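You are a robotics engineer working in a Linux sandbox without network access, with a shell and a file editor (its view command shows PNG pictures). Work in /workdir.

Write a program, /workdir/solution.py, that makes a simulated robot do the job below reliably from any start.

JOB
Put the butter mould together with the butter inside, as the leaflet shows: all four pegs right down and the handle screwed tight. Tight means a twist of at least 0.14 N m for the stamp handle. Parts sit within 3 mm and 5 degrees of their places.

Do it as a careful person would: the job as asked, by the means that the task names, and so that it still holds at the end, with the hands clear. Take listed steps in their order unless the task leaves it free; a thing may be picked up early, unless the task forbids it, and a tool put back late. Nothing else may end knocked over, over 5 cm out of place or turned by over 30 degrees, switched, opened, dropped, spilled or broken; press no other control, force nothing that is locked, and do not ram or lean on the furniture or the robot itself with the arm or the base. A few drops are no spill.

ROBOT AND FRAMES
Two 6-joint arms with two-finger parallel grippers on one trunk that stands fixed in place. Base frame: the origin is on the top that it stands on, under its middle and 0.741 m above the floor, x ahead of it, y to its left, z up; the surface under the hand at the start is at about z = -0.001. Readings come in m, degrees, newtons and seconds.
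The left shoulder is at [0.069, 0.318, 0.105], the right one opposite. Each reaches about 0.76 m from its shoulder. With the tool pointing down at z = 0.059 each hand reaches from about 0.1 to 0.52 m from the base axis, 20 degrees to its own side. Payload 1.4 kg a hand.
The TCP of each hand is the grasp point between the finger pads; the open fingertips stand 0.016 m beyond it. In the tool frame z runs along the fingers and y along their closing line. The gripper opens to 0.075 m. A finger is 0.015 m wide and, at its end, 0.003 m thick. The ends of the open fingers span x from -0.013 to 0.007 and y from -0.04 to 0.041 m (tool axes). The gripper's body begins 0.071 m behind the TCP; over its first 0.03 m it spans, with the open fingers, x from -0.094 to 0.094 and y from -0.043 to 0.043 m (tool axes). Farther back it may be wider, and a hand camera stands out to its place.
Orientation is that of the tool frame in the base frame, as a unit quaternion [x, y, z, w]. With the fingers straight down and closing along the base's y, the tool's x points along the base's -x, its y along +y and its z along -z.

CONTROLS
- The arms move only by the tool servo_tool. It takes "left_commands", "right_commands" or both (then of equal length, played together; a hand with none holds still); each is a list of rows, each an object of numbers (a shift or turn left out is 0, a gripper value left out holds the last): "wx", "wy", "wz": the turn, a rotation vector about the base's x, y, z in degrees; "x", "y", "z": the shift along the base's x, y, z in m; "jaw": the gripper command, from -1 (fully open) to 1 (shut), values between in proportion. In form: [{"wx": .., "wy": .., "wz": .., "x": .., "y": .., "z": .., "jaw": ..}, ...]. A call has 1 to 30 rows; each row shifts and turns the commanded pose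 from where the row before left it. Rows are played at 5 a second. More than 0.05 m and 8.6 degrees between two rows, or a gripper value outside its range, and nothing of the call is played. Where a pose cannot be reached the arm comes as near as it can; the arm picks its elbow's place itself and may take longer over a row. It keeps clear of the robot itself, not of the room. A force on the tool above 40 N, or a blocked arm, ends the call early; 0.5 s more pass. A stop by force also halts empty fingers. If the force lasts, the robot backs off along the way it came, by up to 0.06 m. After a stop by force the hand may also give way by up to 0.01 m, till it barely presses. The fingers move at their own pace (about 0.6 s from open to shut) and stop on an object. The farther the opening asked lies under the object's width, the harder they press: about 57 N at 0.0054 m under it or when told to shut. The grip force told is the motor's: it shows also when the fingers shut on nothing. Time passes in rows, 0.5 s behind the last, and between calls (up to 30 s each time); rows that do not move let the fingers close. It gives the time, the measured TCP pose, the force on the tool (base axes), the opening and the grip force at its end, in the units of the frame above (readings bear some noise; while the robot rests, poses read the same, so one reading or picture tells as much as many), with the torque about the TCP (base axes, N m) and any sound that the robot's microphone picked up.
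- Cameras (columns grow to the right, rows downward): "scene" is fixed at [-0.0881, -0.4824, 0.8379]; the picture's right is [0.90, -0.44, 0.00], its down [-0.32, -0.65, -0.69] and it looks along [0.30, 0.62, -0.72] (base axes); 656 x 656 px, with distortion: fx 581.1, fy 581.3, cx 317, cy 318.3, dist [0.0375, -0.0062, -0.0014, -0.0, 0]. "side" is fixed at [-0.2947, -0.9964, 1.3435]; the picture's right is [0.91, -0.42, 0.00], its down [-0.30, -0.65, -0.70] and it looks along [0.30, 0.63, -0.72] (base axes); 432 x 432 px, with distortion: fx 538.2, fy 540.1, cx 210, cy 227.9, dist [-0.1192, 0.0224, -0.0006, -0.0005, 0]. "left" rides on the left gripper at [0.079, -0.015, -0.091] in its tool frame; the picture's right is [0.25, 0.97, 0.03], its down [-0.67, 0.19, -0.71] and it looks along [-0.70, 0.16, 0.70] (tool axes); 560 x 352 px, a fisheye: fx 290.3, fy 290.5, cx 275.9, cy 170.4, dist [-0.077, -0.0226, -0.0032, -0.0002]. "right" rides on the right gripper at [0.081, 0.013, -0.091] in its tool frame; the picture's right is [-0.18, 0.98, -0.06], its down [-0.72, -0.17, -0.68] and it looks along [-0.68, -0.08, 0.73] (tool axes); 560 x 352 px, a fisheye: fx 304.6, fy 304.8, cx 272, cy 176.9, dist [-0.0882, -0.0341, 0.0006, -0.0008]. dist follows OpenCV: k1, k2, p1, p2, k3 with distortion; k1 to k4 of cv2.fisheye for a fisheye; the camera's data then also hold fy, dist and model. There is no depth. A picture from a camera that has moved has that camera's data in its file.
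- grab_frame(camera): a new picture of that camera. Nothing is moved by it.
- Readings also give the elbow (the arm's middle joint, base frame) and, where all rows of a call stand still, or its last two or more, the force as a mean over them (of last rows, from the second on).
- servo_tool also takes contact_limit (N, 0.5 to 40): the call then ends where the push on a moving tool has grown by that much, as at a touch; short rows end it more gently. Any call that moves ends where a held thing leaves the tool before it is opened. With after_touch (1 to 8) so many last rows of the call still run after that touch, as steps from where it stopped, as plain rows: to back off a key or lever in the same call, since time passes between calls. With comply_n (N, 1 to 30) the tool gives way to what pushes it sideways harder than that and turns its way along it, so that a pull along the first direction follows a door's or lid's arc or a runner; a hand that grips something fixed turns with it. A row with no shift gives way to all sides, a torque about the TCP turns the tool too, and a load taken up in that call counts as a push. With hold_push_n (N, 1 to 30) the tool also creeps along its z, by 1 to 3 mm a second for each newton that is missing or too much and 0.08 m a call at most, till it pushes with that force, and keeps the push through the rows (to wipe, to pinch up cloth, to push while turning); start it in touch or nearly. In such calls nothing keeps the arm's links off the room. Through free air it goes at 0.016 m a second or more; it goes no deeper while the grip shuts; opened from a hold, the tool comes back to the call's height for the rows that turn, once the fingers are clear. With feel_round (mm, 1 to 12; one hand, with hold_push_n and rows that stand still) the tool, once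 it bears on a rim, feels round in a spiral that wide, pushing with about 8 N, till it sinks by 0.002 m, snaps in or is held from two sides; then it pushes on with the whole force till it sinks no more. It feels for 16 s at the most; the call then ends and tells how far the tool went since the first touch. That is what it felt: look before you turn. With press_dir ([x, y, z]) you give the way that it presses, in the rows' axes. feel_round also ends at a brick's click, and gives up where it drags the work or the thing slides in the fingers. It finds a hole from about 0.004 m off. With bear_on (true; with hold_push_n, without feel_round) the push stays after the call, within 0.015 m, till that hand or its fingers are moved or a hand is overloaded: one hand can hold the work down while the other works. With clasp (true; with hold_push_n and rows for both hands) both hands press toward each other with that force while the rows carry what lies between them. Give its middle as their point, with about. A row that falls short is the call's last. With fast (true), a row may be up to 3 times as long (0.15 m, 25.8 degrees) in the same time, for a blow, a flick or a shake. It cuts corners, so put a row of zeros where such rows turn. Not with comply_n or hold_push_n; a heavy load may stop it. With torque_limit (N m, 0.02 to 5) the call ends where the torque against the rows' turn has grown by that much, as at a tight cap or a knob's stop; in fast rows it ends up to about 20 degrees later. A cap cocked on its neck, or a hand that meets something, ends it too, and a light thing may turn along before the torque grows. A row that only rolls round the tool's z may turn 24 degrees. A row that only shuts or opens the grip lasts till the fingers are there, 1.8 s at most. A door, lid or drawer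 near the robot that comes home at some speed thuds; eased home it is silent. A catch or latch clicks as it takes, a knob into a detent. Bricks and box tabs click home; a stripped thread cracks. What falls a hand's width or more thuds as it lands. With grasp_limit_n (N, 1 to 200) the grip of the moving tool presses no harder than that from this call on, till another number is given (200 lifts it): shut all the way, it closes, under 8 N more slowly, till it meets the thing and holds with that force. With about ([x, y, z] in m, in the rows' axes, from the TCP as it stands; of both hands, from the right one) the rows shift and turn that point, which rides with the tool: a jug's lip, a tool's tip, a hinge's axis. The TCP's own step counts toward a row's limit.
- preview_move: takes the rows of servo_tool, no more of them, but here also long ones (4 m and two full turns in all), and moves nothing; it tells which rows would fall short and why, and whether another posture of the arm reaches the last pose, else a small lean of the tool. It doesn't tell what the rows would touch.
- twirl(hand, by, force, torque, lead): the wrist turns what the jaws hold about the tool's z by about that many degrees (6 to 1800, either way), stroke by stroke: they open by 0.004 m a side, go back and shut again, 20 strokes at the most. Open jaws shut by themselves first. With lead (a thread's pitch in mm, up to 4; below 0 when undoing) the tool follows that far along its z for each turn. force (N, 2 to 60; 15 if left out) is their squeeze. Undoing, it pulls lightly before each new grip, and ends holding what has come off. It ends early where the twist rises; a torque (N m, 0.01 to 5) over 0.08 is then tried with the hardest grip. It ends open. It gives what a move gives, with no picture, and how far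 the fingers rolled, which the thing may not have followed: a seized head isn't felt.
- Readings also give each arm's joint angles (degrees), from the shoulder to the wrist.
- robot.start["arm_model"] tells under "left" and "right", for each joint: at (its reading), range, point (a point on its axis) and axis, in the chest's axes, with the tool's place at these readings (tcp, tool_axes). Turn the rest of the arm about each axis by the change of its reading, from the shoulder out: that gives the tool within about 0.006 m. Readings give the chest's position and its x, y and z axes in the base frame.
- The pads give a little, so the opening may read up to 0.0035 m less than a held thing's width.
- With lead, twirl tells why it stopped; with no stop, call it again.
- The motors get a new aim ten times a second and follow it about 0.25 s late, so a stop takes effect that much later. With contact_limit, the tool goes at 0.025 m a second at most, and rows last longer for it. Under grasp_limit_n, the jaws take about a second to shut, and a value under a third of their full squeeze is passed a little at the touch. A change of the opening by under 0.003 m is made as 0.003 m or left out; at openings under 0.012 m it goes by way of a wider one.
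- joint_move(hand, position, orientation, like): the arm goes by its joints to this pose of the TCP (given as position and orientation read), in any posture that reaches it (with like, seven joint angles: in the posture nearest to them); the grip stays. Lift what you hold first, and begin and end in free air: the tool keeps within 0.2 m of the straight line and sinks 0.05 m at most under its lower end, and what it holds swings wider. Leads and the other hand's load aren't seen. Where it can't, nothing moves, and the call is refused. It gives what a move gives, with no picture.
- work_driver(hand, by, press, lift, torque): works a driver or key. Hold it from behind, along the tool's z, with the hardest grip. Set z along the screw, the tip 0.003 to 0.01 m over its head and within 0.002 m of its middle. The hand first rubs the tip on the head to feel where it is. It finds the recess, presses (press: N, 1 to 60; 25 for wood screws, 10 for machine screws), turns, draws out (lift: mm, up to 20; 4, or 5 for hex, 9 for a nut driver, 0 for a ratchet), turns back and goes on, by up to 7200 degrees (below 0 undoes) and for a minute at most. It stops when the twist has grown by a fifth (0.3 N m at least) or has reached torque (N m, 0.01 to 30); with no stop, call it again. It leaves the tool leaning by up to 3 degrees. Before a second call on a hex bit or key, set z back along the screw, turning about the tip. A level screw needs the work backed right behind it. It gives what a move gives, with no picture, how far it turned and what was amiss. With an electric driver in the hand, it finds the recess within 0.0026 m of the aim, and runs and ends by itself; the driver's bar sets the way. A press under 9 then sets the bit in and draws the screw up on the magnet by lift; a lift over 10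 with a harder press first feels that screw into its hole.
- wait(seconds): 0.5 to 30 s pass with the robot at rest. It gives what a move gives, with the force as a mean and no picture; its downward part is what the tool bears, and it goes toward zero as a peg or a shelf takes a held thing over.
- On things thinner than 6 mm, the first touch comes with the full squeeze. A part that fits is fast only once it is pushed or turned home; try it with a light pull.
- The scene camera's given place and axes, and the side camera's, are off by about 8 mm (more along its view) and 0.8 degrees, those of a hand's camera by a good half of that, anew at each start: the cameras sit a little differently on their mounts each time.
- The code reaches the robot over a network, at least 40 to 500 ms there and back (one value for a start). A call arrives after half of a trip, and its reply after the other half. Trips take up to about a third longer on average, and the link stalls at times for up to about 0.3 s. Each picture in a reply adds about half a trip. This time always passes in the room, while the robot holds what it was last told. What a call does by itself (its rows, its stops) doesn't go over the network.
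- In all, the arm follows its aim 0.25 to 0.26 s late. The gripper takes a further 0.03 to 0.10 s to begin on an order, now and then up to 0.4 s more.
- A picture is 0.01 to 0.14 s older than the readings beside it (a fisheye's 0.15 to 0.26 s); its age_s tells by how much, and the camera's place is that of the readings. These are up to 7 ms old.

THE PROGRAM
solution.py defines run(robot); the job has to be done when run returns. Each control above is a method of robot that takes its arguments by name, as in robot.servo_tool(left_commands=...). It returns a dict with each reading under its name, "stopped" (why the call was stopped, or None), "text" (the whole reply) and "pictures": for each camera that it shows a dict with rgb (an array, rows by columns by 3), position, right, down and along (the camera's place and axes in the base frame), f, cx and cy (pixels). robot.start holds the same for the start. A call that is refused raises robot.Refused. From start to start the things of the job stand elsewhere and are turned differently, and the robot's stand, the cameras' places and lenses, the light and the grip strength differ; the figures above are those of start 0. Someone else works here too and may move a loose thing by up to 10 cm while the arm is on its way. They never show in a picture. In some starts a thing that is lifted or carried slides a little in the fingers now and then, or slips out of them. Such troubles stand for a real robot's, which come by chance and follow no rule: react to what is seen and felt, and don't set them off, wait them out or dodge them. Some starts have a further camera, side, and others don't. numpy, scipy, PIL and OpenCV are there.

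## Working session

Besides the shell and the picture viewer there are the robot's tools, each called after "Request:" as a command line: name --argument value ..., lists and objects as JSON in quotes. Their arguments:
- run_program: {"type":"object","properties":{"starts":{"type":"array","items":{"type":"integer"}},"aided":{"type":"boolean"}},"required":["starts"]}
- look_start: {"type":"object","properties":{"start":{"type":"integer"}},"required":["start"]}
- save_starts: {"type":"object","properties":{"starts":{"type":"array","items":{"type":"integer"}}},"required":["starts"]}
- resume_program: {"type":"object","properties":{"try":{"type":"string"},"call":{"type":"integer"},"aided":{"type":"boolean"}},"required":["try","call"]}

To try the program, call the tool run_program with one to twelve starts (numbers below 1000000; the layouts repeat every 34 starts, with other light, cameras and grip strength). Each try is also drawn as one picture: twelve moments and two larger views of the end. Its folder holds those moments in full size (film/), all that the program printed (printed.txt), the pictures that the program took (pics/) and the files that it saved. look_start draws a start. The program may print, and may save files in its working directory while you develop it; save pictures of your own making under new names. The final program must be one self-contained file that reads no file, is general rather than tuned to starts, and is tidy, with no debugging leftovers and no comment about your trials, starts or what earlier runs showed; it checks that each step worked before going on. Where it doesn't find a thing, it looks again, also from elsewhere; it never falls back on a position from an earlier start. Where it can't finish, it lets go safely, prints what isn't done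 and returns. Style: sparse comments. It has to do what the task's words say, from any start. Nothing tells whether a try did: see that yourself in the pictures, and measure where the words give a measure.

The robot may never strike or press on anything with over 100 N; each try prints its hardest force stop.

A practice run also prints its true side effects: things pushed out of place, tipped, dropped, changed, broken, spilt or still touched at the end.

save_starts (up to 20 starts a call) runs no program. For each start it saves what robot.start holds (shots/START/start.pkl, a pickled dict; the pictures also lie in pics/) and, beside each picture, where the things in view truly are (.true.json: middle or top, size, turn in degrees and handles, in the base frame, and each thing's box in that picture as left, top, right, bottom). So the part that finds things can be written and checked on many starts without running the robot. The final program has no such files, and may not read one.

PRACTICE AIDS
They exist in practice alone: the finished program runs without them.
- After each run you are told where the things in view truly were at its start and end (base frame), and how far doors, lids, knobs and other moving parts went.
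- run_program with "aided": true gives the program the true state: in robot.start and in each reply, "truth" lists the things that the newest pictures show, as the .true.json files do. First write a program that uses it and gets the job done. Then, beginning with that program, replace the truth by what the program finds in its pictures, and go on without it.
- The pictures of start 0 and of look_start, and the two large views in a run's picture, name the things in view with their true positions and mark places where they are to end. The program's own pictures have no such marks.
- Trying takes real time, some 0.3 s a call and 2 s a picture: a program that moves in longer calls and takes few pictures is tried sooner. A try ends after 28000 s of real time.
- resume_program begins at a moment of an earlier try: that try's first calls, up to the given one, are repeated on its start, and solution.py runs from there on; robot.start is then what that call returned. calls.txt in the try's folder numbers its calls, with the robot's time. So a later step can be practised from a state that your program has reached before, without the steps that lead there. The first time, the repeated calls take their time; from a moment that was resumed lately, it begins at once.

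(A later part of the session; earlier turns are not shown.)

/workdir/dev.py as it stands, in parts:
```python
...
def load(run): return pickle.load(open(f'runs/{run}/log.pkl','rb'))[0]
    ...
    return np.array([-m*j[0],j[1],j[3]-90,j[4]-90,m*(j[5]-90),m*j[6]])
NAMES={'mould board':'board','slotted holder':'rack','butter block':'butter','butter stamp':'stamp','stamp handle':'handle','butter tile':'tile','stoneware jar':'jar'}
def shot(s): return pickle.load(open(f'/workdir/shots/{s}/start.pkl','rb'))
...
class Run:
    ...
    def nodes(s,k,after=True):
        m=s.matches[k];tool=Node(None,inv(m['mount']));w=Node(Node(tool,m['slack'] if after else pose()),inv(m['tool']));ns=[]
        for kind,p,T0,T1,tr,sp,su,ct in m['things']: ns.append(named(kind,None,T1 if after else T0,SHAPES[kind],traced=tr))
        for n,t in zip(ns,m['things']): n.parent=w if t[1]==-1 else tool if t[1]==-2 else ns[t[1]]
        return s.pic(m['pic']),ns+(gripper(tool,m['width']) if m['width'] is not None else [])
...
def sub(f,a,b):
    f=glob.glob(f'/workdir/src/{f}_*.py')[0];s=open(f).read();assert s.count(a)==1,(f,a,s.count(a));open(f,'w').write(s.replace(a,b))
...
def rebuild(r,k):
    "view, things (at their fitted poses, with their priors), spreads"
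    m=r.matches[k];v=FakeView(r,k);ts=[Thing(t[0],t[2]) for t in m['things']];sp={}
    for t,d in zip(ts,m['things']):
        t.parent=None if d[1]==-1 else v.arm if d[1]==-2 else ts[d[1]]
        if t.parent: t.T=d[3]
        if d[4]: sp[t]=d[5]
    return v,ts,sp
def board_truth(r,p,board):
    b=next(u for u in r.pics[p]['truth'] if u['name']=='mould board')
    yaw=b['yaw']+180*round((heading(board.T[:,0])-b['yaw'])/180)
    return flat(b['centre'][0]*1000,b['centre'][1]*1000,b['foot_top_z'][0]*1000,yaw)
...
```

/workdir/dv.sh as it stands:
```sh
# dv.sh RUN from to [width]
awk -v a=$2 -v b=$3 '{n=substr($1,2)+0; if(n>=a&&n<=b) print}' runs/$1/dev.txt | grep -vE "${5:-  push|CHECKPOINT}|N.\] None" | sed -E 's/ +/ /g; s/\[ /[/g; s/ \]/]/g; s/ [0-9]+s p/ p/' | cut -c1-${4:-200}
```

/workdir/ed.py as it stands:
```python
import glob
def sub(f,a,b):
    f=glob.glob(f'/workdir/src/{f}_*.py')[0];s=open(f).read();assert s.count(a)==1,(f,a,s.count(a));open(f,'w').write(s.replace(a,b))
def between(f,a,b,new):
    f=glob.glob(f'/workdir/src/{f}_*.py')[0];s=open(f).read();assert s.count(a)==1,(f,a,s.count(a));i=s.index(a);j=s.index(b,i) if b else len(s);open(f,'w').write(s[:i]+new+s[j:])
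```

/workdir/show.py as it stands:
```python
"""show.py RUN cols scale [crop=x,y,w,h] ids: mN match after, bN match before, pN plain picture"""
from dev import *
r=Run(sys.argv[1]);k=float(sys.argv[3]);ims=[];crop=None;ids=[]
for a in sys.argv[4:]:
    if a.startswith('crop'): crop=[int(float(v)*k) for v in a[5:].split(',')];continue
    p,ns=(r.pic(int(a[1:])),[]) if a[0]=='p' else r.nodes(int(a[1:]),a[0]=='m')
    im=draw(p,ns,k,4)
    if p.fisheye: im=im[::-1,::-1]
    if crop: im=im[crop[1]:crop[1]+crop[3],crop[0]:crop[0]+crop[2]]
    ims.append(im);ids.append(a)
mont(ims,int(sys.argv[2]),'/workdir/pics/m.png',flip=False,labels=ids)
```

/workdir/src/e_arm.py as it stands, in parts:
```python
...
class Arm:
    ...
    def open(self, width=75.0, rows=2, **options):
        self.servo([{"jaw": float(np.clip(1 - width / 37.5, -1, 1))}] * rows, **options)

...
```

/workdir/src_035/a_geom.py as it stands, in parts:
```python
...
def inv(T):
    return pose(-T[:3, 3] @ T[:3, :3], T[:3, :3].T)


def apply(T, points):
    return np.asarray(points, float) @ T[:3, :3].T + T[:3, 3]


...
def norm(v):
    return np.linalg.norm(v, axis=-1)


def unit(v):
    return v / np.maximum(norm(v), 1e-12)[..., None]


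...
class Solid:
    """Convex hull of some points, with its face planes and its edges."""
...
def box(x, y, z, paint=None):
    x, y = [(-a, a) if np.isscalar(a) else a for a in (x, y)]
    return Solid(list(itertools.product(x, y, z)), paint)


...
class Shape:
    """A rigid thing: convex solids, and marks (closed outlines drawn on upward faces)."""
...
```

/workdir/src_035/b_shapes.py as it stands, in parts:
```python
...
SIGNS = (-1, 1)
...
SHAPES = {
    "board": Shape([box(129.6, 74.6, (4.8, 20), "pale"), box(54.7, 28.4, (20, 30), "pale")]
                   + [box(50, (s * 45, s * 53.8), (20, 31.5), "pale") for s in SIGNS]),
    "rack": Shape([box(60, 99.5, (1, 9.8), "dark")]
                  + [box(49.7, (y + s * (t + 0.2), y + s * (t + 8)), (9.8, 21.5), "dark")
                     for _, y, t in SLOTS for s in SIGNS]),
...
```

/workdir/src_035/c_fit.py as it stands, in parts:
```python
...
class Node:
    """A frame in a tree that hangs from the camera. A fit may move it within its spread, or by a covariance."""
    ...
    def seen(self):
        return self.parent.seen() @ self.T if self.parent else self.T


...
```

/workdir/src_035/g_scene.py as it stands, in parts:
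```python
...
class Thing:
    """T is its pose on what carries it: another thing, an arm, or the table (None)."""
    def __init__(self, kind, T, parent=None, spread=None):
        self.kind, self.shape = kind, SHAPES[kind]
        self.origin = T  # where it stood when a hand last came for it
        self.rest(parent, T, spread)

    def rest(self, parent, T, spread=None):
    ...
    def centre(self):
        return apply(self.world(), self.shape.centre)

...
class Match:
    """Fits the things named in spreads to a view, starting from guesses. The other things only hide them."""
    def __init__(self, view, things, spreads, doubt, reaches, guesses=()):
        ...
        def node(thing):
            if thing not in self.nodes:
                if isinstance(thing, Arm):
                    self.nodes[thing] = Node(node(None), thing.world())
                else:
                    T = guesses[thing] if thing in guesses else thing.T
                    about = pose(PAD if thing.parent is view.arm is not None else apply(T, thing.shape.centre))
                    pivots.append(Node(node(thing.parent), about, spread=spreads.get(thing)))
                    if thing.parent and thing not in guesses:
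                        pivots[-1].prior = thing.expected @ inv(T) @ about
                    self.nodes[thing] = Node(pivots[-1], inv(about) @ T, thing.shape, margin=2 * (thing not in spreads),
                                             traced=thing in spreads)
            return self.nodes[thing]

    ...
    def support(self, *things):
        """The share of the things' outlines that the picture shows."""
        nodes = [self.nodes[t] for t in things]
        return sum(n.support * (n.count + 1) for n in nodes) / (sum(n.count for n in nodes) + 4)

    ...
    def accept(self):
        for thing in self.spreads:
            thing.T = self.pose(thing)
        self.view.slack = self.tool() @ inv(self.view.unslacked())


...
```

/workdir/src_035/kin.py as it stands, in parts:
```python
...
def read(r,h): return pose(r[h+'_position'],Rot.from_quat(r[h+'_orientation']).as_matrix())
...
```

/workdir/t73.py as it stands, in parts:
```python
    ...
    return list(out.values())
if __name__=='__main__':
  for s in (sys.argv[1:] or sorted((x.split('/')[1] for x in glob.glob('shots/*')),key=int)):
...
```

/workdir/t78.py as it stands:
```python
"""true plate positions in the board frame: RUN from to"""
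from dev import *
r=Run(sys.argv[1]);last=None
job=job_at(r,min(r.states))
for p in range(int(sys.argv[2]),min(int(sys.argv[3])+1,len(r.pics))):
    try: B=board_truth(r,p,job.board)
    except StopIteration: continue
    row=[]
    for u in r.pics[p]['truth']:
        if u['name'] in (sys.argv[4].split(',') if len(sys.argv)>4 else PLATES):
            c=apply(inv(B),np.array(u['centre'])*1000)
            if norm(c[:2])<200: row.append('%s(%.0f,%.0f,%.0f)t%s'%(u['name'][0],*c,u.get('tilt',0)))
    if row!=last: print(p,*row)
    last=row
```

View /workdir/runs/036_start345/film.png

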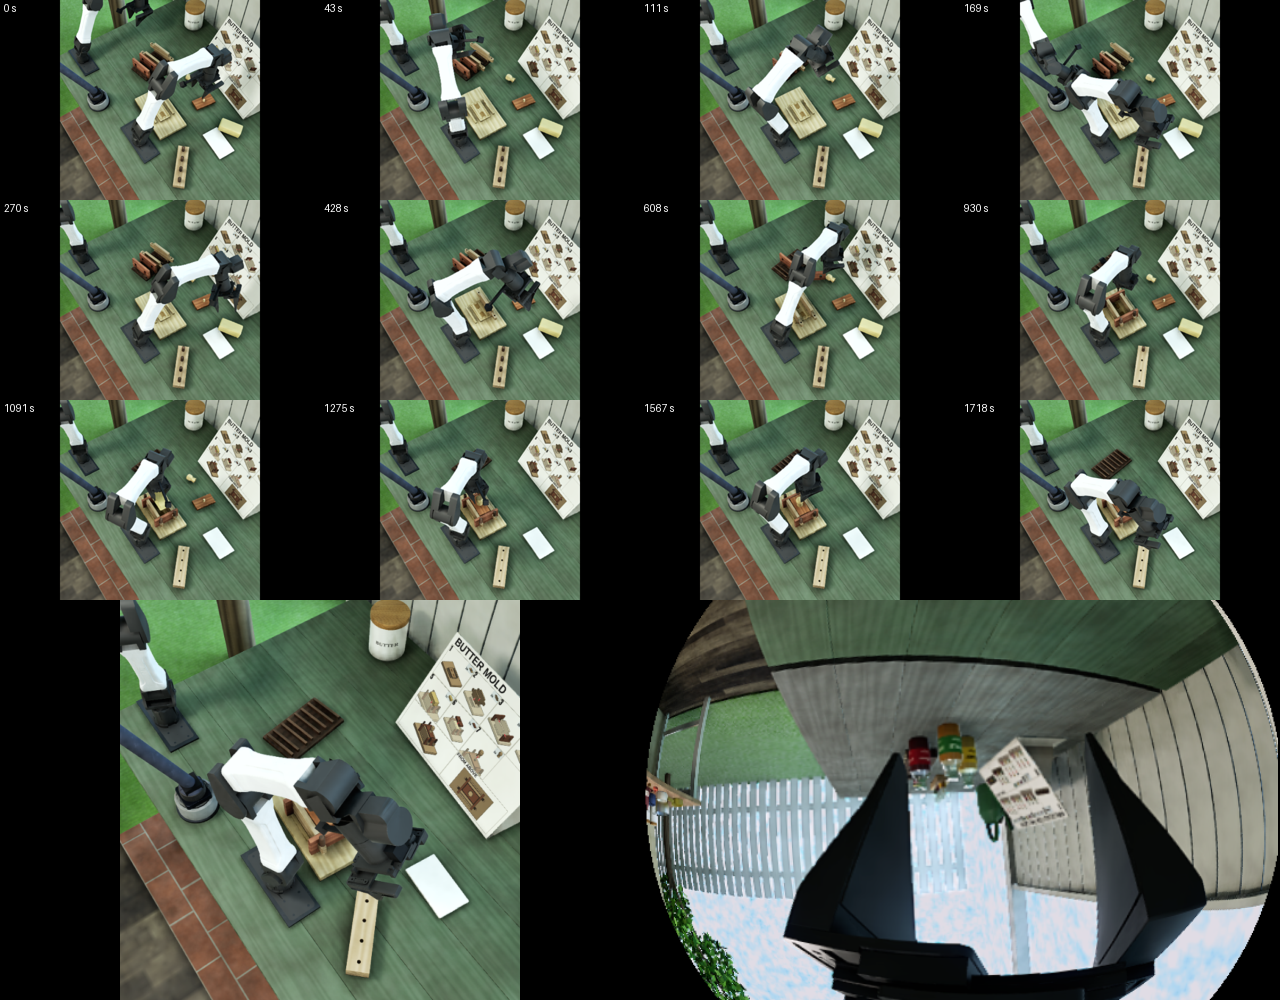

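```bash
cd /workdir && sh dv.sh 036_start332 640 765 190 'CHECKPOINT|push |stroke|tighten|RESULT' | cut -c1-175; python3 show.py 036_start332 2 1.4 m888 m889 m894 m895
```

```text
[641 p139 m871] look 0.94 slack [0.5 -0. -1.1 -0.4 -0.4 -0.1] | board 0.94/170 [-0.9 -1. 0. 0. 0. -0.] | stamp 0.92/83 [3.2 0.6 0. 0.6 -0.7 -1.1]
[641 p139 m871] STROKE left 35 0
[643 p140 m872] look 0.89 slack [-0.2 -0.1 -2.6 0.3 0.4 -0.] | board 0.86/102 [-1.4 1.4 0. 0. -0. 0.4]
[646 p141 m873] look 0.86 slack [-0. 0.1 0. 0.2 -0.8 0.] | board 0.71/149 [1. -2.2 -0. -0. 0. -0.3]
[652 p142 m874] look 0.92 slack [-0. -0.1 1.5 -0.3 0.2 -0.] | board 0.83/154 [-0.5 1.6 -0. -0. -0. 0.3] | stamp 0.90/96 [-0.5 -0.2 -0.1 -0.9 0.6 0.1]
[652 p142 m874] hover [3.7 0.6 5.3 -0.4 0.3 -0.2] true [4.3 1.3 95.] t1 err [0.5 0.7 -0.5]
[657 p143 m875] look 0.90 slack [0.1 0.1 -1. 0.1 -0.2 0.] | board 0.82/154 [2. -0.8 0. -0. 0. 0.1] | stamp 0.91/87 [0.1 -0.1 -0.2 0. -0. -0.]
[657 p143 m875] hover [-1.5 0.5 2.9 -0.1 -0. -0.] true [2.1 0.7 93.] t1 err [3.6 0.2 -0.1]
[661 p143 m875] hovered [0.4 0.4 3.6 -0.1 -0.4 -0.1]
[667 p144 m876] look 0.93 slack [-0. -0.1 -0.9 0.1 0.1 -0.] | board 0.84/116 [-1.4 1.5 0. 0. -0. -0.2] | stamp 0.95/97 [0.6 -0.9 0.1 -0.2 0.4 0.1]
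[669 p145 m877] look 0.92 slack [0.3 0.2 -0.6 -0.3 -0.3 -0.2] | board 0.91/148 [0.3 -0.5 0. 0. 0. -0.] | stamp 0.93/87 [0.5 0.6 -0.3 0.1 0.3 -0.4]
[669 p145 m877] STROKE left 35 0
[671 p146 m878] look 0.93 slack [-0.1 -0.1 -2.1 0.2 -0.2 -0.] | board 0.83/110 [-0.1 1.1 0. 0. 0. -0.]
[674 p147 m879] look 0.93 slack [-0.1 0.1 -0.7 -0.2 -0.6 -0.] | board 0.86/141 [-0.5 -1.3 -0. -0. 0. 0.1]
[679 p148 m880] look 0.91 slack [-0. -0.1 1.5 0. 0.5 0.] | board 0.79/147 [-0.7 1.5 -0. 0. -0. -0.1] | stamp 0.80/99 [0.4 0.6 1. 0.3 -0.4 -0.1]
[679 p148 m880] hover [3.5 1. 6.6 0.4 -0.4 -0.1] true [4.3 1.3 95.] t0 err [0.8 0.5 -1.7]
[683 p149 m881] look 0.91 slack [0.1 0.1 -0.9 -0. -0.2 -0.] | board 0.78/139 [2. -1.1 0. -0. 0. 0.1] | stamp 0.84/59 [-0.4 -0.4 -0.5 -0.6 0.7 -0.1]
[683 p149 m881] hover [-2. 0.8 2.1 -0. 0.3 -0.3] true [1.3 1.8 92.] t1 err [3.2 1. -0.3]
[687 p150 m882] look 0.92 slack [-0.1 -0.1 -0.2 -0.1 0.2 0.] | board 0.83/146 [-2.4 -0.2 -0. 0. -0. -0.1] | stamp 0.89/104 [0.1 0.5 0.5 0.9 -0.2 -0.2]
[687 p150 m882] hover [3. 0.4 4.2 0.4 -0.3 -0.] true [3.1 0.5 93.] t1 err [0.2 0.2 -1.3]
[691 p151 m883] look 0.91 slack [0.2 0.1 0.4 0. 0.1 -0.] | board 0.80/159 [3.8 0.4 0. 0. -0. 0.1] | stamp 0.84/103 [0.5 0.7 0.6 1. -0.8 -0.4]
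[691 p151 m883] hover [-3.2 0.3 4. 1.7 -1.1 -0.5] true [-0. 0. 93.] t1 err [3.5 0.2 -1.1]
[695 p151 m883] hovered [0.3 -0.1 3.6 0.4 -0.4 0.2]
[701 p152 m884] look 0.92 slack [-0.1 -0.1 0.1 0.2 0.1 -0.] | board 0.86/114 [-2.7 1. -0. 0. -0. -0.3] | stamp 0.86/97 [1.7 -0.6 1.1 1.2 -0.4 0.5]
[703 p153 m885] look 0.92 slack [0.2 -0.1 -0.7 0.1 0.4 0.] | board 0.85/147 [1.6 -1.2 0. 0. 0. -0.1] | stamp 0.93/88 [0. -1.4 -1.2 -2.8 0.5 0.3]
[703 p153 m885] STROKE left 35 0
[705 p154 m886] look 0.90 slack [-0.1 -0. -2. 0.3 0.1 -0.] | board 0.83/115 [-1.1 0. 0. 0. 0. 0.2]
[708 p155 m887] look 0.92 slack [-0.1 0. -0.8 -0. -0.3 -0.] | board 0.92/115 [-1.6 -1.2 -0. -0. 0. 0.3]
[712 p156 m888] look 0.94 slack [0. -0. 1.3 -0.4 0.1 0.] | board 0.87/146 [0.7 0.5 -0. -0. -0. -0.1] | stamp 0.91/60 [0.1 0.1 -0.6 -0.4 0.5 -0.8]
[712 p156 m888] hover [2.7 1.4 4.9 0.1 0.3 -0.4] true [3.3 1.5 94.] t0 err [0.5 0.1 -1.1]
[718 p157 m889] look 0.90 slack [0.2 0.1 0. 0.2 0. 0.] | board 0.79/160 [3. 0.2 0. 0. 0. 0.1] | stamp 0.89/104 [0.1 0.6 0.5 1.1 -0.5 -0.1]
[718 p157 m889] hover [-2.4 0.2 3.4 1. -0.5 -0.1] true [1. -0.2 92.] t0 err [3.5 -0.1 -1.5]
[723 p157 m889] hovered [0.4 0.8 3.1 1. -1.2 -0.2]
[729 p158 m890] look 0.93 slack [-0.2 -0.1 -1.9 0.1 -0.1 -0.] | board 0.82/98 [-1.9 1.5 0. 0. 0. -0.2] | stamp 0.94/86 [1.2 -0.9 0.2 0.6 -0. 0.1]
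[731 p159 m891] look 0.93 slack [0.2 -0.3 -0.8 0.1 0.1 -0.] | board 0.96/159 [-0.1 -1.4 0. 0. -0. -0.2] | stamp 0.94/81 [0.7 -0.2 0.1 -0.4 0.2 -0.]
[731 p159 m891] STROKE left 35 0
[733 p160 m892] look 0.93 slack [-0.1 -0. -2.1 0.3 -0.1 -0.] | board 0.84/113 [-0.4 0.9 0. 0. 0. 0.2]
[736 p161 m893] look 0.89 slack [-0.1 0.1 -0.7 -0.2 -0.4 -0.] | board 0.80/142 [-0.9 -1.6 -0. -0. 0. 0.2]
[742 p162 m894] look 0.90 slack [0. -0.1 1.2 -0.2 0.2 -0.] | board 0.79/147 [0.1 1.2 -0. -0. -0. -0.] | stamp 0.94/104 [0.5 0.2 0.7 -0.2 0.1 -0.2]
[742 p162 m894] hover [3. 1.3 7.3 0.1 -0. -0.3] true [3.3 1.5 96.] t0 err [0.3 0.3 -1.4]
[748 p163 m895] look 0.88 slack [0.2 0.2 -0.5 0. 0.2 0.] | board 0.73/158 [3.7 -0.9 0. 0. -0. -0.] | stamp 0.90/94 [-0. 0.1 -0.1 0.3 -0.1 -0.2]
[748 p163 m895] hover [-4.3 0.5 2.5 0.6 -0.6 0.1] true [0.2 1. 92.] t1 err [4.7 0.7 -0.6]
[754 p164 m896] look 0.93 slack [-0.2 -0.1 0.2 0. -0.1 0.] | board 0.85/148 [-3.7 -0. -0. 0. 0. -0.1] | stamp 0.89/102 [0.2 0.6 1.3 1.6 -1.1 0.3]
[754 p164 m896] hover [4.7 0.8 5.3 1.9 -2.7 0.6] true [4.1 0.4 93.] t1 err [0.2 0.1 -2.4]
[760 p165 m897] look 0.92 slack [0. 0.1 0.4 0.2 -0.5 -0.] | board 0.81/132 [1.4 -0.8 0. -0. 0. 0.1] | stamp 0.86/60 [-1.5 -1.3 -1.4 -2.3 2.5 -0.3]
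[760 p165 m897] hover [-0.1 0.7 2.2 -1.1 1.3 -0.4] true [2.3 1.7 91.] t2 err [2. 0.7 -1.4]
[764 p165 m897] hovered [-0.7 -0.6 3.3 -1.2 1. 0.]
```

View /workdir/pics/m.png

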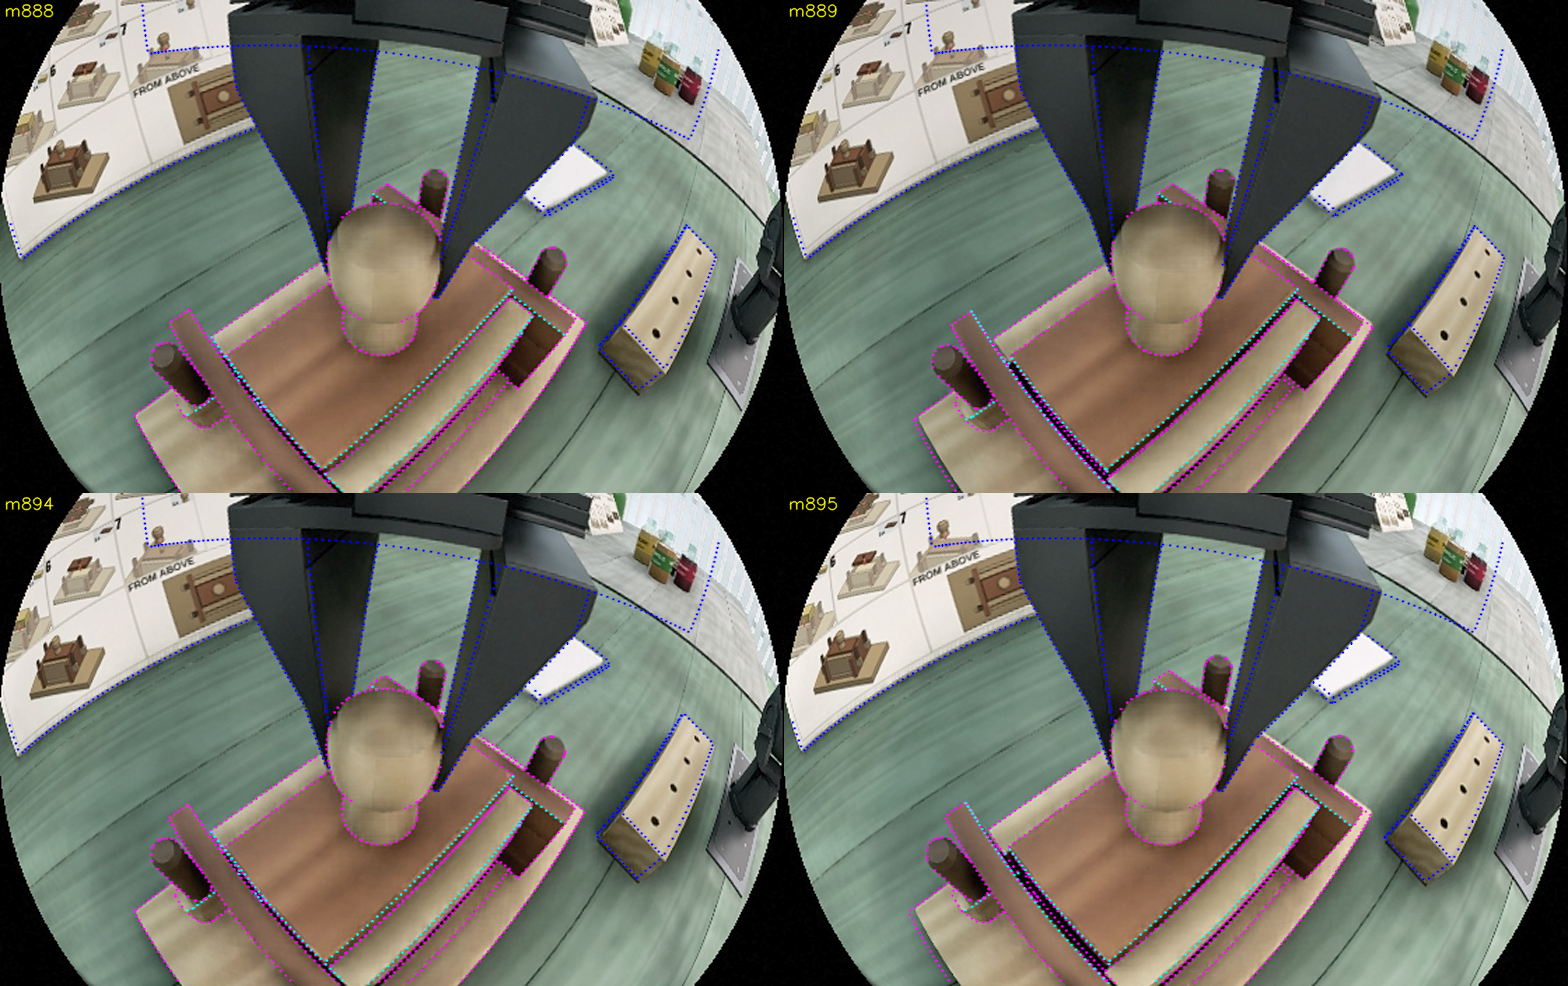

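```bash
cd /workdir && cat > e32.py <<'E'
from ed import *
sub('g','''        self.origin = T  # where it stood when a hand last came for it
''','''        self.origin = T  # where it stood when a hand last came for it
        self.margin = 2  # how much it hides round itself in fits that leave it out
''')
sub('g','''                    self.nodes[thing] = Node(pivots[-1], inv(about) @ T, thing.shape, margin=2 * (thing not in spreads),
                                             traced=thing in spreads)''','''                    self.nodes[thing] = Node(pivots[-1], inv(about) @ T, thing.shape, traced=thing in spreads,
                                             margin=thing.margin * (thing not in spreads))''')
E
python3 e32.py; cat > t82.py <<'E'
from dev import *
import re
out={0:[],4:[],6:[]}
for name in sys.argv[1:]:
  for d in sorted(glob.glob('runs/'+name)):
    r=Run(d[5:]);L=open(r.dir+'/dev.txt').read().splitlines()
    s=[i for i,l in enumerate(L) if 'CHECKPOINT stamp' in l]
    if not s: continue
    phase=0
    for l in L[s[0]:]:
        phase=1 if 'CHECKPOINT handle' in l else phase
        if not re.search(r'\] (hover |RESULT stamp|CREEP|pecked|settled.*true)',l): continue
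        p=int(re.search(r' p(\d+)',l)[1]);k=[k for k,m in enumerate(r.matches) if m['pic']==p][0]
        row={}
        for margin in out:
            v,ts,sp=rebuild(r,k)
            for t,a,b in zip(ts,r.matches[k-1]['things'],r.matches[k]['things']):
                if t.parent: t.T=a[3] if a[1]==b[1] else b[2]
            board,stamp,butter=[next(t for t in ts if t.kind==n) for n in('board','stamp','butter')]
            if margin: butter.margin=margin;sp.pop(butter,0)
            m=Match(v,ts,sp,r.matches[k]['doubt'],r.matches[k]['reaches']);m.accept()
            try: B=board_truth(r,p,board);u=next(u for u in r.pics[p]['truth'] if u['name']=='butter stamp')
            except StopIteration: break
            row[margin]=apply(inv(B),np.array(u['centre'])*1000)-apply(inv(board.T),stamp.centre())
        if row:
            for margin in out: out[margin].append(np.r_[row[margin],phase,'hover' in l,int(d[-3:])])
            if len(sys.argv)==2 and '*' not in name: print(l[:30],*[row[m][:2] for m in out])
for m in out:
    A=np.array(out[m])
    print(m,*['%s n%d rms %s >2.5: %d |'%(n,s.sum(),np.sqrt((A[s,:3]**2).mean(0)),(norm(A[s,:2])>2.5).sum()) for n,s in(('insert',A[:,3]==0),('later',(A[:,3]==1)&(A[:,4]==0)),('hover',A[:,4]==1))])
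E
python3 t82.py 036_start332 | tail -32; python3 t82.py '036_*' '033_start32*'
```

```text
[511 1115s p124 m856] settled  [-0.17  0.64] [-0.18  0.67] [-0.18  0.67]
[515 1120s p125 m857] pecked [ [-0.76  0.73] [-0.76  0.77] [-0.76  0.77]
[641 1467s p139 m871] RESULT s [ 0.9  -1.11] [ 0.98 -1.17] [ 0.93 -1.22]
[652 1487s p142 m874] hover [  [0.41 0.69] [0.57 0.69] [0.55 0.69]
[657 1494s p143 m875] hover [- [3.63 0.18] [0.42 0.26] [0.55 0.28]
[667 1509s p144 m876] RESULT s [2.02 0.78] [2.03 0.78] [1.86 0.81]
[669 1514s p145 m877] RESULT s [1.42 0.12] [1.42 0.12] [1.39 0.1 ]
[679 1530s p148 m880] hover [  [0.91 0.53] [0.96 0.56] [1.09 0.53]
[683 1535s p149 m881] hover [- [3.12 0.99] [0.33 1.01] [0.45 0.94]
[687 1540s p150 m882] hover [  [0.23 0.23] [0.28 0.22] [0.25 0.22]
[691 1545s p151 m883] hover [- [3.57 0.24] [-0.    0.25] [-0.12  0.28]
[701 1560s p152 m884] RESULT s [ 1.79 -0.38] [ 1.83 -0.39] [1.88 0.05]
[703 1566s p153 m885] RESULT s [1.58 0.23] [1.53 0.05] [1.56 0.03]
[712 1582s p156 m888] hover [  [0.52 0.11] [0.66 0.09] [0.82 0.08]
[718 1590s p157 m889] hover [- [ 3.51 -0.17] [-0.31 -0.06] [-0.17 -0.08]
[729 1606s p158 m890] RESULT s [1.73 0.12] [1.69 0.1 ] [1.69 0.33]
[731 1610s p159 m891] RESULT s [0.89 0.24] [0.88 0.24] [1.   0.49]
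[742 1628s p162 m894] hover [  [0.33 0.27] [0.47 0.26] [0.7  0.23]
[748 1636s p163 m895] hover [- [4.69 0.64] [-0.15  0.66] [0.4  0.64]
[754 1644s p164 m896] hover [  [0.1 0.1] [0.12 0.08] [0.14 0.08]
[760 1652s p165 m897] hover [- [2.01 0.73] [0.1  0.98] [0.07 0.92]
[770 1667s p166 m898] RESULT s [1.94 0.94] [1.9  0.96] [1.84 1.11]
[772 1672s p167 m899] RESULT s [1.63 0.99] [1.63 0.97] [1.67 0.97]
[774 1674s p168 m900] CREEP [  [1.35 0.11] [ 1.31 -0.36] [ 1.32 -0.37]
[776 1677s p169 m901] CREEP [  [1.59 0.76] [1.57 0.83] [1.58 0.84]
[778 1680s p170 m902] CREEP [  [ 1.31 -0.29] [ 1.3  -0.12] [ 1.3  -0.12]
[795 1712s p174 m906] CREEP [  [1.51 0.47] [1.51 0.47] [1.51 0.47]
[797 1714s p175 m907] CREEP [  [1.87 0.35] [1.87 0.35] [1.82 0.34]
[799 1718s p176 m908] CREEP [  [1.45 0.76] [1.47 1.  ] [1.48 0.87]
0 insert n3 rms [0.46 0.76 0.93] >2.5: 0 | later n17 rms [1.48 0.62 0.48] >2.5: 0 | hover n12 rms [2.51 0.5  1.27] >2.5: 5 |
4 insert n3 rms [0.44 0.84 0.93] >2.5: 0 | later n17 rms [1.48 0.66 0.49] >2.5: 0 | hover n12 rms [0.45 0.54 1.32] >2.5: 0 |
6 insert n3 rms [0.44 0.84 0.93] >2.5: 0 | later n17 rms [1.47 0.67 0.4 ] >2.5: 0 | hover n12 rms [0.54 0.51 1.34] >2.5: 0 |
0 insert n61 rms [0.89 0.88 1.77] >2.5: 1 | later n216 rms [0.8  0.91 0.57] >2.5: 2 | hover n60 rms [1.51 0.73 1.22] >2.5: 7 |
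4 insert n61 rms [0.83 0.84 1.7 ] >2.5: 1 | later n216 rms [0.74 0.92 0.56] >2.5: 1 | hover n60 rms [0.97 0.69 1.22] >2.5: 3 |
6 insert n61 rms [0.8  0.87 1.61] >2.5: 1 | later n216 rms [0.74 0.94 0.52] >2.5: 3 | hover n60 rms [0.9  0.67 1.23] >2.5: 2 |
```

```bash
cd /workdir && sh dv.sh 036_start323 212 310 150 'CHECKPOINT|look|part |settled.*\]$' | sed 's/true /T/' | head -60; python3 t78.py 036_start323 52 75
```

```text
[216 p57 m842] RESULT end piece True 0.79/99 [-0.4 -0.3 0.3 0.1 -0.1 -0.1] T[-62. 1.9 52.] t0 err [-0.5 2.3 -0.4]
[218 p58 m856] slide? long side 0.63 -> 0.64 [0.2 -0. -0. -0. -0. 0.] 
[218 p58 m856] CREEP [4.4 0.3 0.1] ['[', '3.7'] ['[', '9.9'] ['[-62.', '1.9']
[218 p58 m856] PLAN end piece left tilt 30 cost 11.1 direct
[228 p60 m858] gripped 11.0 58.9 [1.2 -0.4 1.4 0.6 -0.6 -0.2]
[238 p62 m860] squared 5.4 [45.3 -0.6 0.3 0. 1.3 -0.3] T[106.7 1.9 52.] t1 err [-0.3 2.5 -0.4]
[239 p63 m861] squared 5.4 [45.2 -0.6 0.3 0.1 1.1 -0.1] T[106.7 1.9 52.] t1 err [-0.1 2.5 -0.4]
[250 p64 m862] push [-4.3 0. -0.7 0.1 0.3 -0.1] [0. -0.5 0.7 0. 0. 0.] [4.2, 1.2, 0.2]
[251 p64 m862] push [-1.5 0.3 -0.8 0.2 0.1 -0.] [0. -0.5 0.9 0. 0. 0.] [4.0, -0.2, -0.1]
[252 p65 m863] pecked [34.7 -0.6 1.5 -0.5 -0.3 0.6] [0. -0.8 0.9] [4.0, -0.2, -0.1] T[95.5 2.2 53.] t0 err [0. 2.5 -0.6]
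[253 p65 m863] push [-5.9 0. -0.5 0.1 0.5 0.1] [0. -0.6 0.8 0. 0. 0.] [5.2, 1.0, -1.1]
[254 p65 m863] push [-2.5 0. -0.4 0. 0.1 -0.] [0. -0.9 1. 0. 0. 0.] [6.0, 0.3, -0.3]
[255 p65 m863] push [-1.1 0.3 -0.2 0.1 0.4 0.] [0. -0.9 1. 0.3 0. 0.] [5.6, 1.9, -0.1]
[256 p65 m863] push [0.3 0.8 -0.4 -0. 0.2 0.2] [0. -0.9 1. 0.3 0. 0.] [5.1, 0.5, -0.1]
[257 p65 m863] push [-3.4 -0.7 -1.1 -0.1 0.8 0.] [0. -0.9 1. 0.8 0. 0.] [7.7, 0.7, 0.5]
[258 p65 m863] push [-2.9 -0.4 -0.5 -0. 0.7 -0.] [0. -0.9 1. 1.3 0. 0.] [3.3, -1.3, 0.1]
[259 p65 m863] push [-2.8 -0.4 -0.6 -0. 0.7 0.1] [0. -0.9 1. 1.8 0. 0.] [3.7, -0.2, -1.5]
[260 p65 m863] push [-2.3 -0.2 -0.6 0.1 0.5 0.1] [0. -0.9 1. 2.1 0. 0.] [2.5, 0.2, -1.4]
[260 p65 m863] pushed [14.4 -0.7 1.8 -0.4 -0.2 0.2]
[265 p66 m864] RESULT end piece False 0.82/96 [16.1 -0.9 -0.1 0.3 -0. -0.1] T[77.9 0.8 52.] t0 err [0.7 1.9 -0.]
[267 p67 m865] RESULT end piece False 0.91/93 [8.1 -0.3 0.2 -0.2 6.6 -0.2] T[77.9 0.8 52.] t0 err [5.1 1. -0.1]
[269 p68 m866] RESULT end piece False 0.83/86 [16.7 0.7 -0.4 -0.5 0.1 -0.1] T[77.9 0.8 52.] t0 err [0.1 -0.1 0.3]
[269 p68 m866] PLAN end piece left tilt -0 cost 0.0 direct
[278 p70 m868] gripped 11.4 59.3 [0.5 -0.4 -0.4 -0.5 0.4 0.6]
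[279 p70 m868] push [-2.1 0.3 -0.7 -0.1 0.1 -0.2] [0. -0.3 0.5 0. 0. 0.] [4.8, -1.9, 0.9]
[280 p70 m868] push [-1.4 0.5 -0.6 -0. 0. -0.2] [0. -0.6 1. 0. 0. 0.] [4.7, -0.7, 1.2]
[281 p70 m868] push [-2.7 -0.6 -0.2 -0. 0.6 -0.] [0. -0.6 1. 0.4 0. 0.] [4.7, -0.9, 0.3]
[282 p70 m868] push [-1.6 -0.3 -0.1 0.1 0.4 -0.] [0. -0.6 1. 0.7 0. 0.] [2.6, -0.5, -0.8]
[282 p70 m868] pushed [-1.6 -0.2 0.9 -0.2 0.5 0.]
[287 p71 m869] RESULT end piece True 0.82/93 [-0.1 0.2 0.3 0.1 0. -0.2] T[61.6 1.2 52.] t0 err [0.7 1.1 -0.4]
[289 p72 m883] slide? long side 0.24 -> 0.40 [-13.7 0.2 -0. 0.1 0. 0.2] 
[289 p72 m901] slide? end piece 0.34 -> 0.88 [-1.1 9.2 -0. -0.1 0. 9.2] TAKEN
[289 p72 m919] slide? end piece 0.70 -> 0.75 [0. -0. -0. -0. 0. -0.] 
[289 p72 m919] CREEP [-0.8 -0.2 -11.2 -0.2] ['[', '0.5'] ['[-13.7', '36.6'] ['[-71.6', '-0.1'] ['[61.6', '1.2']
[289 p72 m919] PLAN end piece left tilt -0 cost 0.0 direct
[296 p74 m921] gripped 11.4 59.4 [-0. 0.2 -0.4 -0.4 -0.3 0.1]
[297 p74 m921] push [1.5 -0.9 0.3 -0.1 -0.7 -0.5] [0. -0.2 0. -0.4 0.3 0.] [-4.5, 2.0, -0.9]
[298 p74 m921] push [3.5 -0.3 -0.6 -0. -0.9 -0.1] [0. -0.2 0. -1.1 0.7 0.] [1.0, -1.9, -1.3]
[299 p74 m921] push [1.1 -0.2 -0.2 -0. -0.4 -0.1] [0. -0.2 0. -1.4 0.7 0.] [-1.0, -0.6, -0.6]
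[299 p74 m921] pushed [0.2 -0.3 0.6 0.1 -0.5 0.]
[304 p75 m922] RESULT end piece True 0.84/118 [-0.5 -0.5 0.3 0.2 0.1 0.4] T[-61.2 0.7 52.] t0 err [0.2 1.4 -0.4]
[306 p76 m936] slide? long side 0.60 -> 0.56 [16.6 -0.1 -0. -0. 0. 0.2] 
[306 p76 m936] CREEP [0.3 -0.3 -0.5 0.4] ['[', '0.5'] ['[-0.3', '36.9'] ['[-61.2', '0.7'] ['[61.6', '1.2']
[306 p76 m936] PLAN peg left tilt -0 cost 0.9 direct
52 l(-1,-37,52)t0 l(-2,36,52)t0 e(-99,8,136)t1
53 l(-1,-37,52)t0 l(-2,36,52)t0 e(-105,3,52)t4
55 l(-1,-37,52)t0 l(-2,36,52)t0 e(-96,3,54)t1
56 l(3,-36,52)t0 l(-1,37,52)t1 e(-88,2,53)t1
57 l(4,-36,52)t0 l(10,37,52)t0 e(-62,2,52)t0
61 l(4,-36,52)t0 l(10,37,52)t0 e(-62,2,52)t0 e(105,11,134)t3
62 l(3,-37,52)t0 l(10,37,52)t0 e(-62,2,52)t0 e(107,2,52)t1
64 l(4,-36,52)t0 l(10,38,52)t0 e(-62,2,52)t0 e(104,2,53)t2
65 l(4,-36,52)t0 l(4,37,52)t0 e(-62,2,52)t0 e(96,2,53)t0
66 l(2,-36,52)t0 l(-14,37,52)t0 e(-72,-0,52)t0 e(78,1,52)t0
71 l(1,-36,52)t0 l(-14,37,52)t0 e(-72,-0,52)t0 e(62,1,52)t0
75 l(1,-36,52)t0 l(-0,37,52)t0 e(-61,1,52)t0 e(62,1,52)t0
```

```bash
cd /workdir && cat > t83.py <<'E'
from dev import *
import re,collections
E=collections.defaultdict(list)
for d in sorted(sum((glob.glob('runs/'+g) for g in sys.argv[1:]),[])):
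    r=Run(d[5:]);L=open(r.dir+'/dev.txt').read().splitlines();firsts={}
    for k,m in enumerate(r.matches): firsts.setdefault(m['pic'],k)
    for l in L:
        t=re.search(r'\] (hover|RESULT|CREEP|pecked|squared|settled)',l)
        if not t or 'true' not in l and t[1]!='CREEP': continue
        p=int(re.search(r' p(\d+)',l)[1]);k=firsts[p];m=r.matches[k]
        if any(' p%d '%p in x and 'TAKEN' in x for x in L): continue
        tool=Node(None,inv(m['mount']));w=Node(Node(tool,m['slack']),inv(m['tool']));ns=[Node(None,t[3],SHAPES[t[0]]) for t in m['things']]
        for n,t_ in zip(ns,m['things']): n.parent=w if t_[1]==-1 else tool if t_[1]==-2 else ns[t_[1]]
        b=[t_[0] for t_ in m['things']].index('board');nb=ns[b]
        try: B=board_truth(r,p,Thing('board',nb.T))
        except StopIteration: continue
        eye=inv(nb.seen())[:3,3]
        for n,t_ in zip(ns,m['things']):
            if not t_[4] or n is nb or t_[7]<12: continue
            est=apply(inv(nb.seen())@n.seen(),n.shape.centre)
            cs=[apply(inv(B),np.array(u['centre'])*1000) for u in r.pics[p]['truth'] if NAMES.get(u['name'],u['name'])==t_[0]]
            if not cs: continue
            e=min(cs,key=lambda c:norm(c-est))-est
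            if norm(e)>7: continue
            s=unit(eye-est)
            E[t_[0],'held' if t_[1]==-2 else 'seated'].append(np.r_[e,s,B[:2,:2]@e[:2],int(d.split('start')[-1])])
for k in sorted(E):
    A=np.array(E[k])
    print(k,len(A),'mean',A[:,:3].mean(0),'sd',A[:,:3].std(0),'world',A[:,6:8].mean(0),'x~',np.polyfit(A[:,3],A[:,0],1),'y~',np.polyfit(A[:,4],A[:,1],1))
A=np.array(E['end piece','held'])
for s in np.unique(A[:,-1]): print(int(s),A[A[:,-1]==s][:,[1,4]].mean(0),end='; ')
E
python3 t83.py '036_*' '033_*' '030_*' | sed -E 's/ +/ /g; s/\[ /[/g; s/ \]/]/g'; sed -n 40,62p src/b_shapes.py
```

```text
('butter', 'held') 101 mean [-0.04 0.04 0.72] sd [1.06 0.8 0.78] world [-0.2 0.09] x~ [0.66 -0.2] y~ [-2.57 0.24]
('butter', 'seated') 94 mean [-0.16 0.21 0.2] sd [1.36 1.09 0.76] world [-0.25 0.02] x~ [0.32 -0.19] y~ [0.21 0.2]
('end piece', 'held') 186 mean [-0.24 0.87 0.14] sd [0.84 1.24 0.97] world [-0.74 0.03] x~ [2.67 -0.06] y~ [2.16 -0.26]
('end piece', 'seated') 2523 mean [-0.05 0.29 -0.1] sd [0.9 0.73 0.18] world [-0.29 0.07] x~ [0.84 -0.11] y~ [1.23 0.15]
('handle', 'held') 72 mean [-0.27 0.67 0.85] sd [0.98 1.52 0.85] world [-0.8 0.21] x~ [1.14 -0.25] y~ [0.47 0.66]
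('handle', 'seated') 382 mean [-0.03 0.31 -0.5] sd [0.95 0.73 1.16] world [-0.3 0.06] x~ [0.76 -0.08] y~ [0.49 0.2]
('long side', 'held') 150 mean [-0. 0.29 -0.77] sd [1.02 0.61 0.71] world [-0.46 0.05] x~ [1.2 -0.18] y~ [2. 0.19]
('long side', 'seated') 3058 mean [-0.05 0.36 -0.01] sd [0.83 0.71 0.2] world [-0.38 0.06] x~ [0.76 -0.07] y~ [1.39 0.14]
('peg', 'held') 269 mean [-0.08 0.34 -0.3] sd [1.41 0.77 0.73] world [-0.49 0.03] x~ [2.27 0.] y~ [1.84 0.21]
('peg', 'seated') 2430 mean [-0.02 0.35 -0.08] sd [0.89 0.83 0.45] world [-0.4 0.06] x~ [0.61 -0.06] y~ [1.19 0.16]
('stamp', 'held') 140 mean [-0.15 0.33 -1.01] sd [1.21 0.79 0.77] world [-0.18 0.] x~ [-0.1 -0.14] y~ [0.58 0.19]
('stamp', 'seated') 401 mean [-0.09 0.27 -0.3] sd [0.87 0.85 0.77] world [-0.3 0.01] x~ [0.87 -0.11] y~ [0.61 0.19]
306 [0.82 0.62]; 307 [1.07 0.65]; 308 [-0.34 -0.09]; 309 [-1. -0.57]; 310 [1.09 0.62]; 313 [0.76 0.58]; 314 [0.78 0.62]; 315 [0.14 0.6]; 316 [0.85 0.71]; 317 [0.78 0.6]; 318 [1.5 0.63]; 319 [0.66 0.54]; 320 [1.2 0.58]; 321 [2.77 0.87]; 322 [0.51 0.63]; 323 [2.63 0.91]; 324 [0.96 0.62]; 325 [1.03 0.59]; 326 [0.62 0.36]; 327 [0.75 0.62]; 328 [1.14 0.61]; 329 [0.69 0.64]; 330 [-0.65 -0.12]; 331 [1.07 0.71]; 332 [1.02 0.62]; 333 [0.9 0.73]; 334 [0.8 0.64]; 335 [0.97 0.76]; 345 [1.77 0.48];     "rack": Shape([box(60, 99.5, (1, 9.8), "dark")]
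                  + [box(49.7, (y + s * (t + 0.2), y + s * (t + 8)), (9.8, 21.5), "dark")
                     for _, y, t in SLOTS for s in SIGNS]),
    "peg holder": Shape([box(90, 25, (1, 35.7), "pale")]),
    "long side": Shape([box(55, 6.9, (0.2, 63.8), "pale"), tenon(1), tenon(-1)],
                       [ring(3.5, 43.9, s * 75.6) for s in SIGNS]),
    "end piece": Shape([box(62, 6, z, "red") for z in ((0.2, 19.3), (45, 64))]
                       + [box(x, 6, (19.3, 45), "red") for x in (28.7, (44.3, 62), (-62, -44.3))]),
    "peg": Shape([lathe([(6.9, 30), (6.9, 64.9), (4.9, 68)], "dark"), lathe([(1.9, 0), (3.3, 5), (3.3, 30)], "dark")]),
    "butter": Shape([pat(51.9, 26, 22, 5.5)]),
    "stamp": Shape([box(53.5, 27.8, (0.5, 14.7), "red"), lathe([(5.9, 14.7), (5.9, 27.3), (4.5, 31.8)], "pale")]),
    "handle": Shape([lathe([(14.1, 0.3), (13.8, 3), (12.6, 19.6)], "pale"),
                     lathe([(12.6, 19.6), (16.55, 27.7), (17.5, 37.3), (16, 46), (10, 50.7)], "pale")]),
    "tile": Shape([box(70, 42, (1, 8), "white")]),
    "leaflet": Shape([Solid(np.vstack([page(0, 151.5, 210, 151.5) + Y * y for y in (0, 3)]), "paper")]),
    "jar": Shape([lathe([(55.5, 0), (55.5, 121)], "paper"), lathe([(57, 121), (57, 137)], "brown")]),
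}
PRINTS = [page(*picture) for picture in ((-152, 220, 32, 16), (-52, 222, 28, 22), (48, 218, 32, 20), (-150, 122, 34, 22),
                                         (-52, 132, 28, 22), (45, 112, 32, 14), (-100, 50, 38, 26), (101, 48, 58, 34))]
```

```bash
cd /workdir && cat > t84.py <<'E'
from dev import *
import re,collections
if not os.path.exists('cases.pkl'):
  C=[];rng=np.random.default_rng(0)
  for d in sorted(sum((glob.glob('runs/'+g) for g in ('036_*','033_*','030_*')),[])):
    r=Run(d[5:]);L=open(r.dir+'/dev.txt').read().splitlines();firsts={}
    for k,m in enumerate(r.matches): firsts.setdefault(m['pic'],k)
    for l in L:
        t=re.search(r'\] (hover|CREEP|pecked|settled)',l)
        if not t or 'true' not in l and t[1]!='CREEP' or rng.random()>0.3: continue
        p=int(re.search(r' p(\d+)',l)[1]);k=firsts[p];m=r.matches[k]
        if any(' p%d '%p in x and 'TAKEN' in x for x in L) or not any(u['name']=='mould board' for u in r.pics[p]['truth']): continue
        C.append((dict(m,pic=0),r.pics[p]))
  pickle.dump(C,open('cases.pkl','wb'))
C=pickle.load(open('cases.pkl','rb'))
def trial(name,**shapes):
    old=dict(SHAPES);SHAPES.update({k.replace('_',' '):v for k,v in shapes.items()});E=collections.defaultdict(list);sup=[]
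    for m,pic in C:
        r=Run.__new__(Run);r.matches=[m];r.pics=[pic]
        v,ts,sp=rebuild(r,0);board=next(t for t in ts if t.kind=='board')
        M=Match(v,ts,sp,m['doubt'],m['reaches']);M.accept();sup.append(M.support(board))
        B=board_truth(r,0,board);back=inv(M.nodes[board].seen())
        for t in sp:
            n=M.nodes[t]
            if t is board or n.count<12: continue
            est=apply(back@n.seen(),n.shape.centre)
            cs=[apply(inv(B),np.array(u['centre'])*1000) for u in pic['truth'] if NAMES.get(u['name'],u['name'])==t.kind]
            if not cs: continue
            e=min(cs,key=lambda c:norm(c-est))-est
            if norm(e)<6: E[t.kind[:4] if t.parent is v.arm else 'seated'].append(np.r_[e,unit(back[:3,3]-est)])
    print(name,'sup %.3f'%np.mean(sup),*['| %s along %.2f rms %s'%(k,(np.array(E[k])[:,:2]*np.array(E[k])[:,3:5]).sum()/(np.array(E[k])[:,3:5]**2).sum(),np.sqrt((np.array(E[k])[:,:3]**2).mean(0))) for k in ('seated','end ','peg')],flush=True)
    SHAPES.update(old)
def board(x=129.6,y=74.6,z=4.8,top=20,px=54.7,py=28.4,r0=45,r1=53.8,rz=31.5):
    return Shape([box(x,y,(z,top),"pale"),box(px,py,(top,30),"pale")]+[box(50,(s*r0,s*r1),(top,rz),"pale") for s in SIGNS])
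if __name__=='__main__':
    print(len(C),[u['size'] for u in C[0][1]['truth'] if u['name']=='mould board'])
    for a in sys.argv[1:]: trial(a,board=eval('board(%s)'%a))
E
python3 t84.py '' 'x=130,y=75' > a.txt; (python3 t84.py 'z=4' 'top=19.4' > b.txt &  python3 t84.py 'x=130,y=75,top=19.4,z=4.4' 'r1=54.6' >> a.txt; wait); cat a.txt b.txt
```

```text
322 [[0.26, 0.15, 0.03]]
 sup 0.868 | seated along 0.92 rms [0.83 0.85 0.31] | end  along 1.85 rms [1.08 1.42 0.97] | peg along 2.37 rms [1.48 0.89 0.76]
x=130,y=75 sup 0.859 | seated along 0.81 rms [0.85 0.84 0.37] | end  along 1.34 rms [1.12 1.23 0.85] | peg along 1.71 rms [1.22 0.82 0.99]
322 [[0.26, 0.15, 0.03]]
x=130,y=75,top=19.4,z=4.4 sup 0.862 | seated along 0.71 rms [0.84 0.8  0.34] | end  along 1.24 rms [1.09 1.24 0.95] | peg along 1.62 rms [1.21 0.81 0.87]
r1=54.6 sup 0.862 | seated along 0.93 rms [0.88 0.85 0.32] | end  along 1.69 rms [1.1  1.37 0.97] | peg along 2.36 rms [1.49 0.88 0.75]
322 [[0.26, 0.15, 0.03]]
z=4 sup 0.868 | seated along 0.92 rms [0.82 0.85 0.31] | end  along 1.75 rms [1.07 1.37 0.98] | peg along 2.34 rms [1.47 0.89 0.76]
top=19.4 sup 0.868 | seated along 0.81 rms [0.81 0.83 0.3 ] | end  along 1.79 rms [1.05 1.41 1.05] | peg along 2.29 rms [1.47 0.88 0.71]
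```

```bash
cd /workdir && python3 - <<'E'
s=open('t84.py').read()
s=s.replace("rz=31.5):\n    return Shape([box(x,y,(z,top),\"pale\"),box(px,py,(top,30),\"pale\")]+[box(50,(s*r0,s*r1),(top,rz),\"pale\") for s in SIGNS])",
"rz=31.5,dz=0,k=1):\n    return Shape([Solid((b.points-20*Z)*k+(20+dz)*Z,'pale') for b in [box(x,y,(z,top),\"pale\"),box(px,py,(top,30),\"pale\")]+[box(50,(s*r0,s*r1),(top,rz),\"pale\") for s in SIGNS]])")
s=s.replace("sup.append(M.support(board))","sup.append((M.support(board),M.support(*sp)))").replace("'sup %.3f'%np.mean(sup)","'sup %.3f %.3f'%tuple(np.mean(sup,0))")
open('t84.py','w').write(s)
E
(python3 t84.py '' 'dz=-0.8' 'dz=-0.8,k=1.005' > b.txt &  python3 t84.py 'k=1.005' 'dz=-0.5,k=1.003'  'dz=-1.2,k=1.008' > a.txt; wait); cat b.txt a.txt
```

```text
322 [[0.26, 0.15, 0.03]]
 sup 0.868 0.879 | seated along 0.92 rms [0.83 0.85 0.31] | end  along 1.85 rms [1.08 1.42 0.97] | peg along 2.37 rms [1.48 0.89 0.76]
dz=-0.8 sup 0.872 0.880 | seated along 0.61 rms [0.74 0.79 0.29] | end  along 1.61 rms [1.06 1.29 1.05] | peg along 2.21 rms [1.39 0.88 0.69]
dz=-0.8,k=1.005 sup 0.868 0.879 | seated along 0.48 rms [0.8  0.79 0.34] | end  along 1.08 rms [1.24 1.13 0.97] | peg along 1.26 rms [1.1  0.82 0.83]
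322 [[0.26, 0.15, 0.03]]
k=1.005 sup 0.862 0.876 | seated along 0.81 rms [0.93 0.85 0.39] | end  along 1.31 rms [1.28 1.22 0.97] | peg along 1.41 rms [1.18 0.82 1.02]
dz=-0.5,k=1.003 sup 0.868 0.879 | seated along 0.66 rms [0.81 0.81 0.33] | end  along 1.38 rms [1.16 1.23 0.97] | peg along 1.70 rms [1.22 0.84 0.79]
dz=-1.2,k=1.008 sup 0.868 0.879 | seated along 0.25 rms [0.86 0.76 0.36] | end  along 0.61 rms [1.39 0.98 0.94] | peg along 0.62 rms [1.04 0.78 0.9 ]
```

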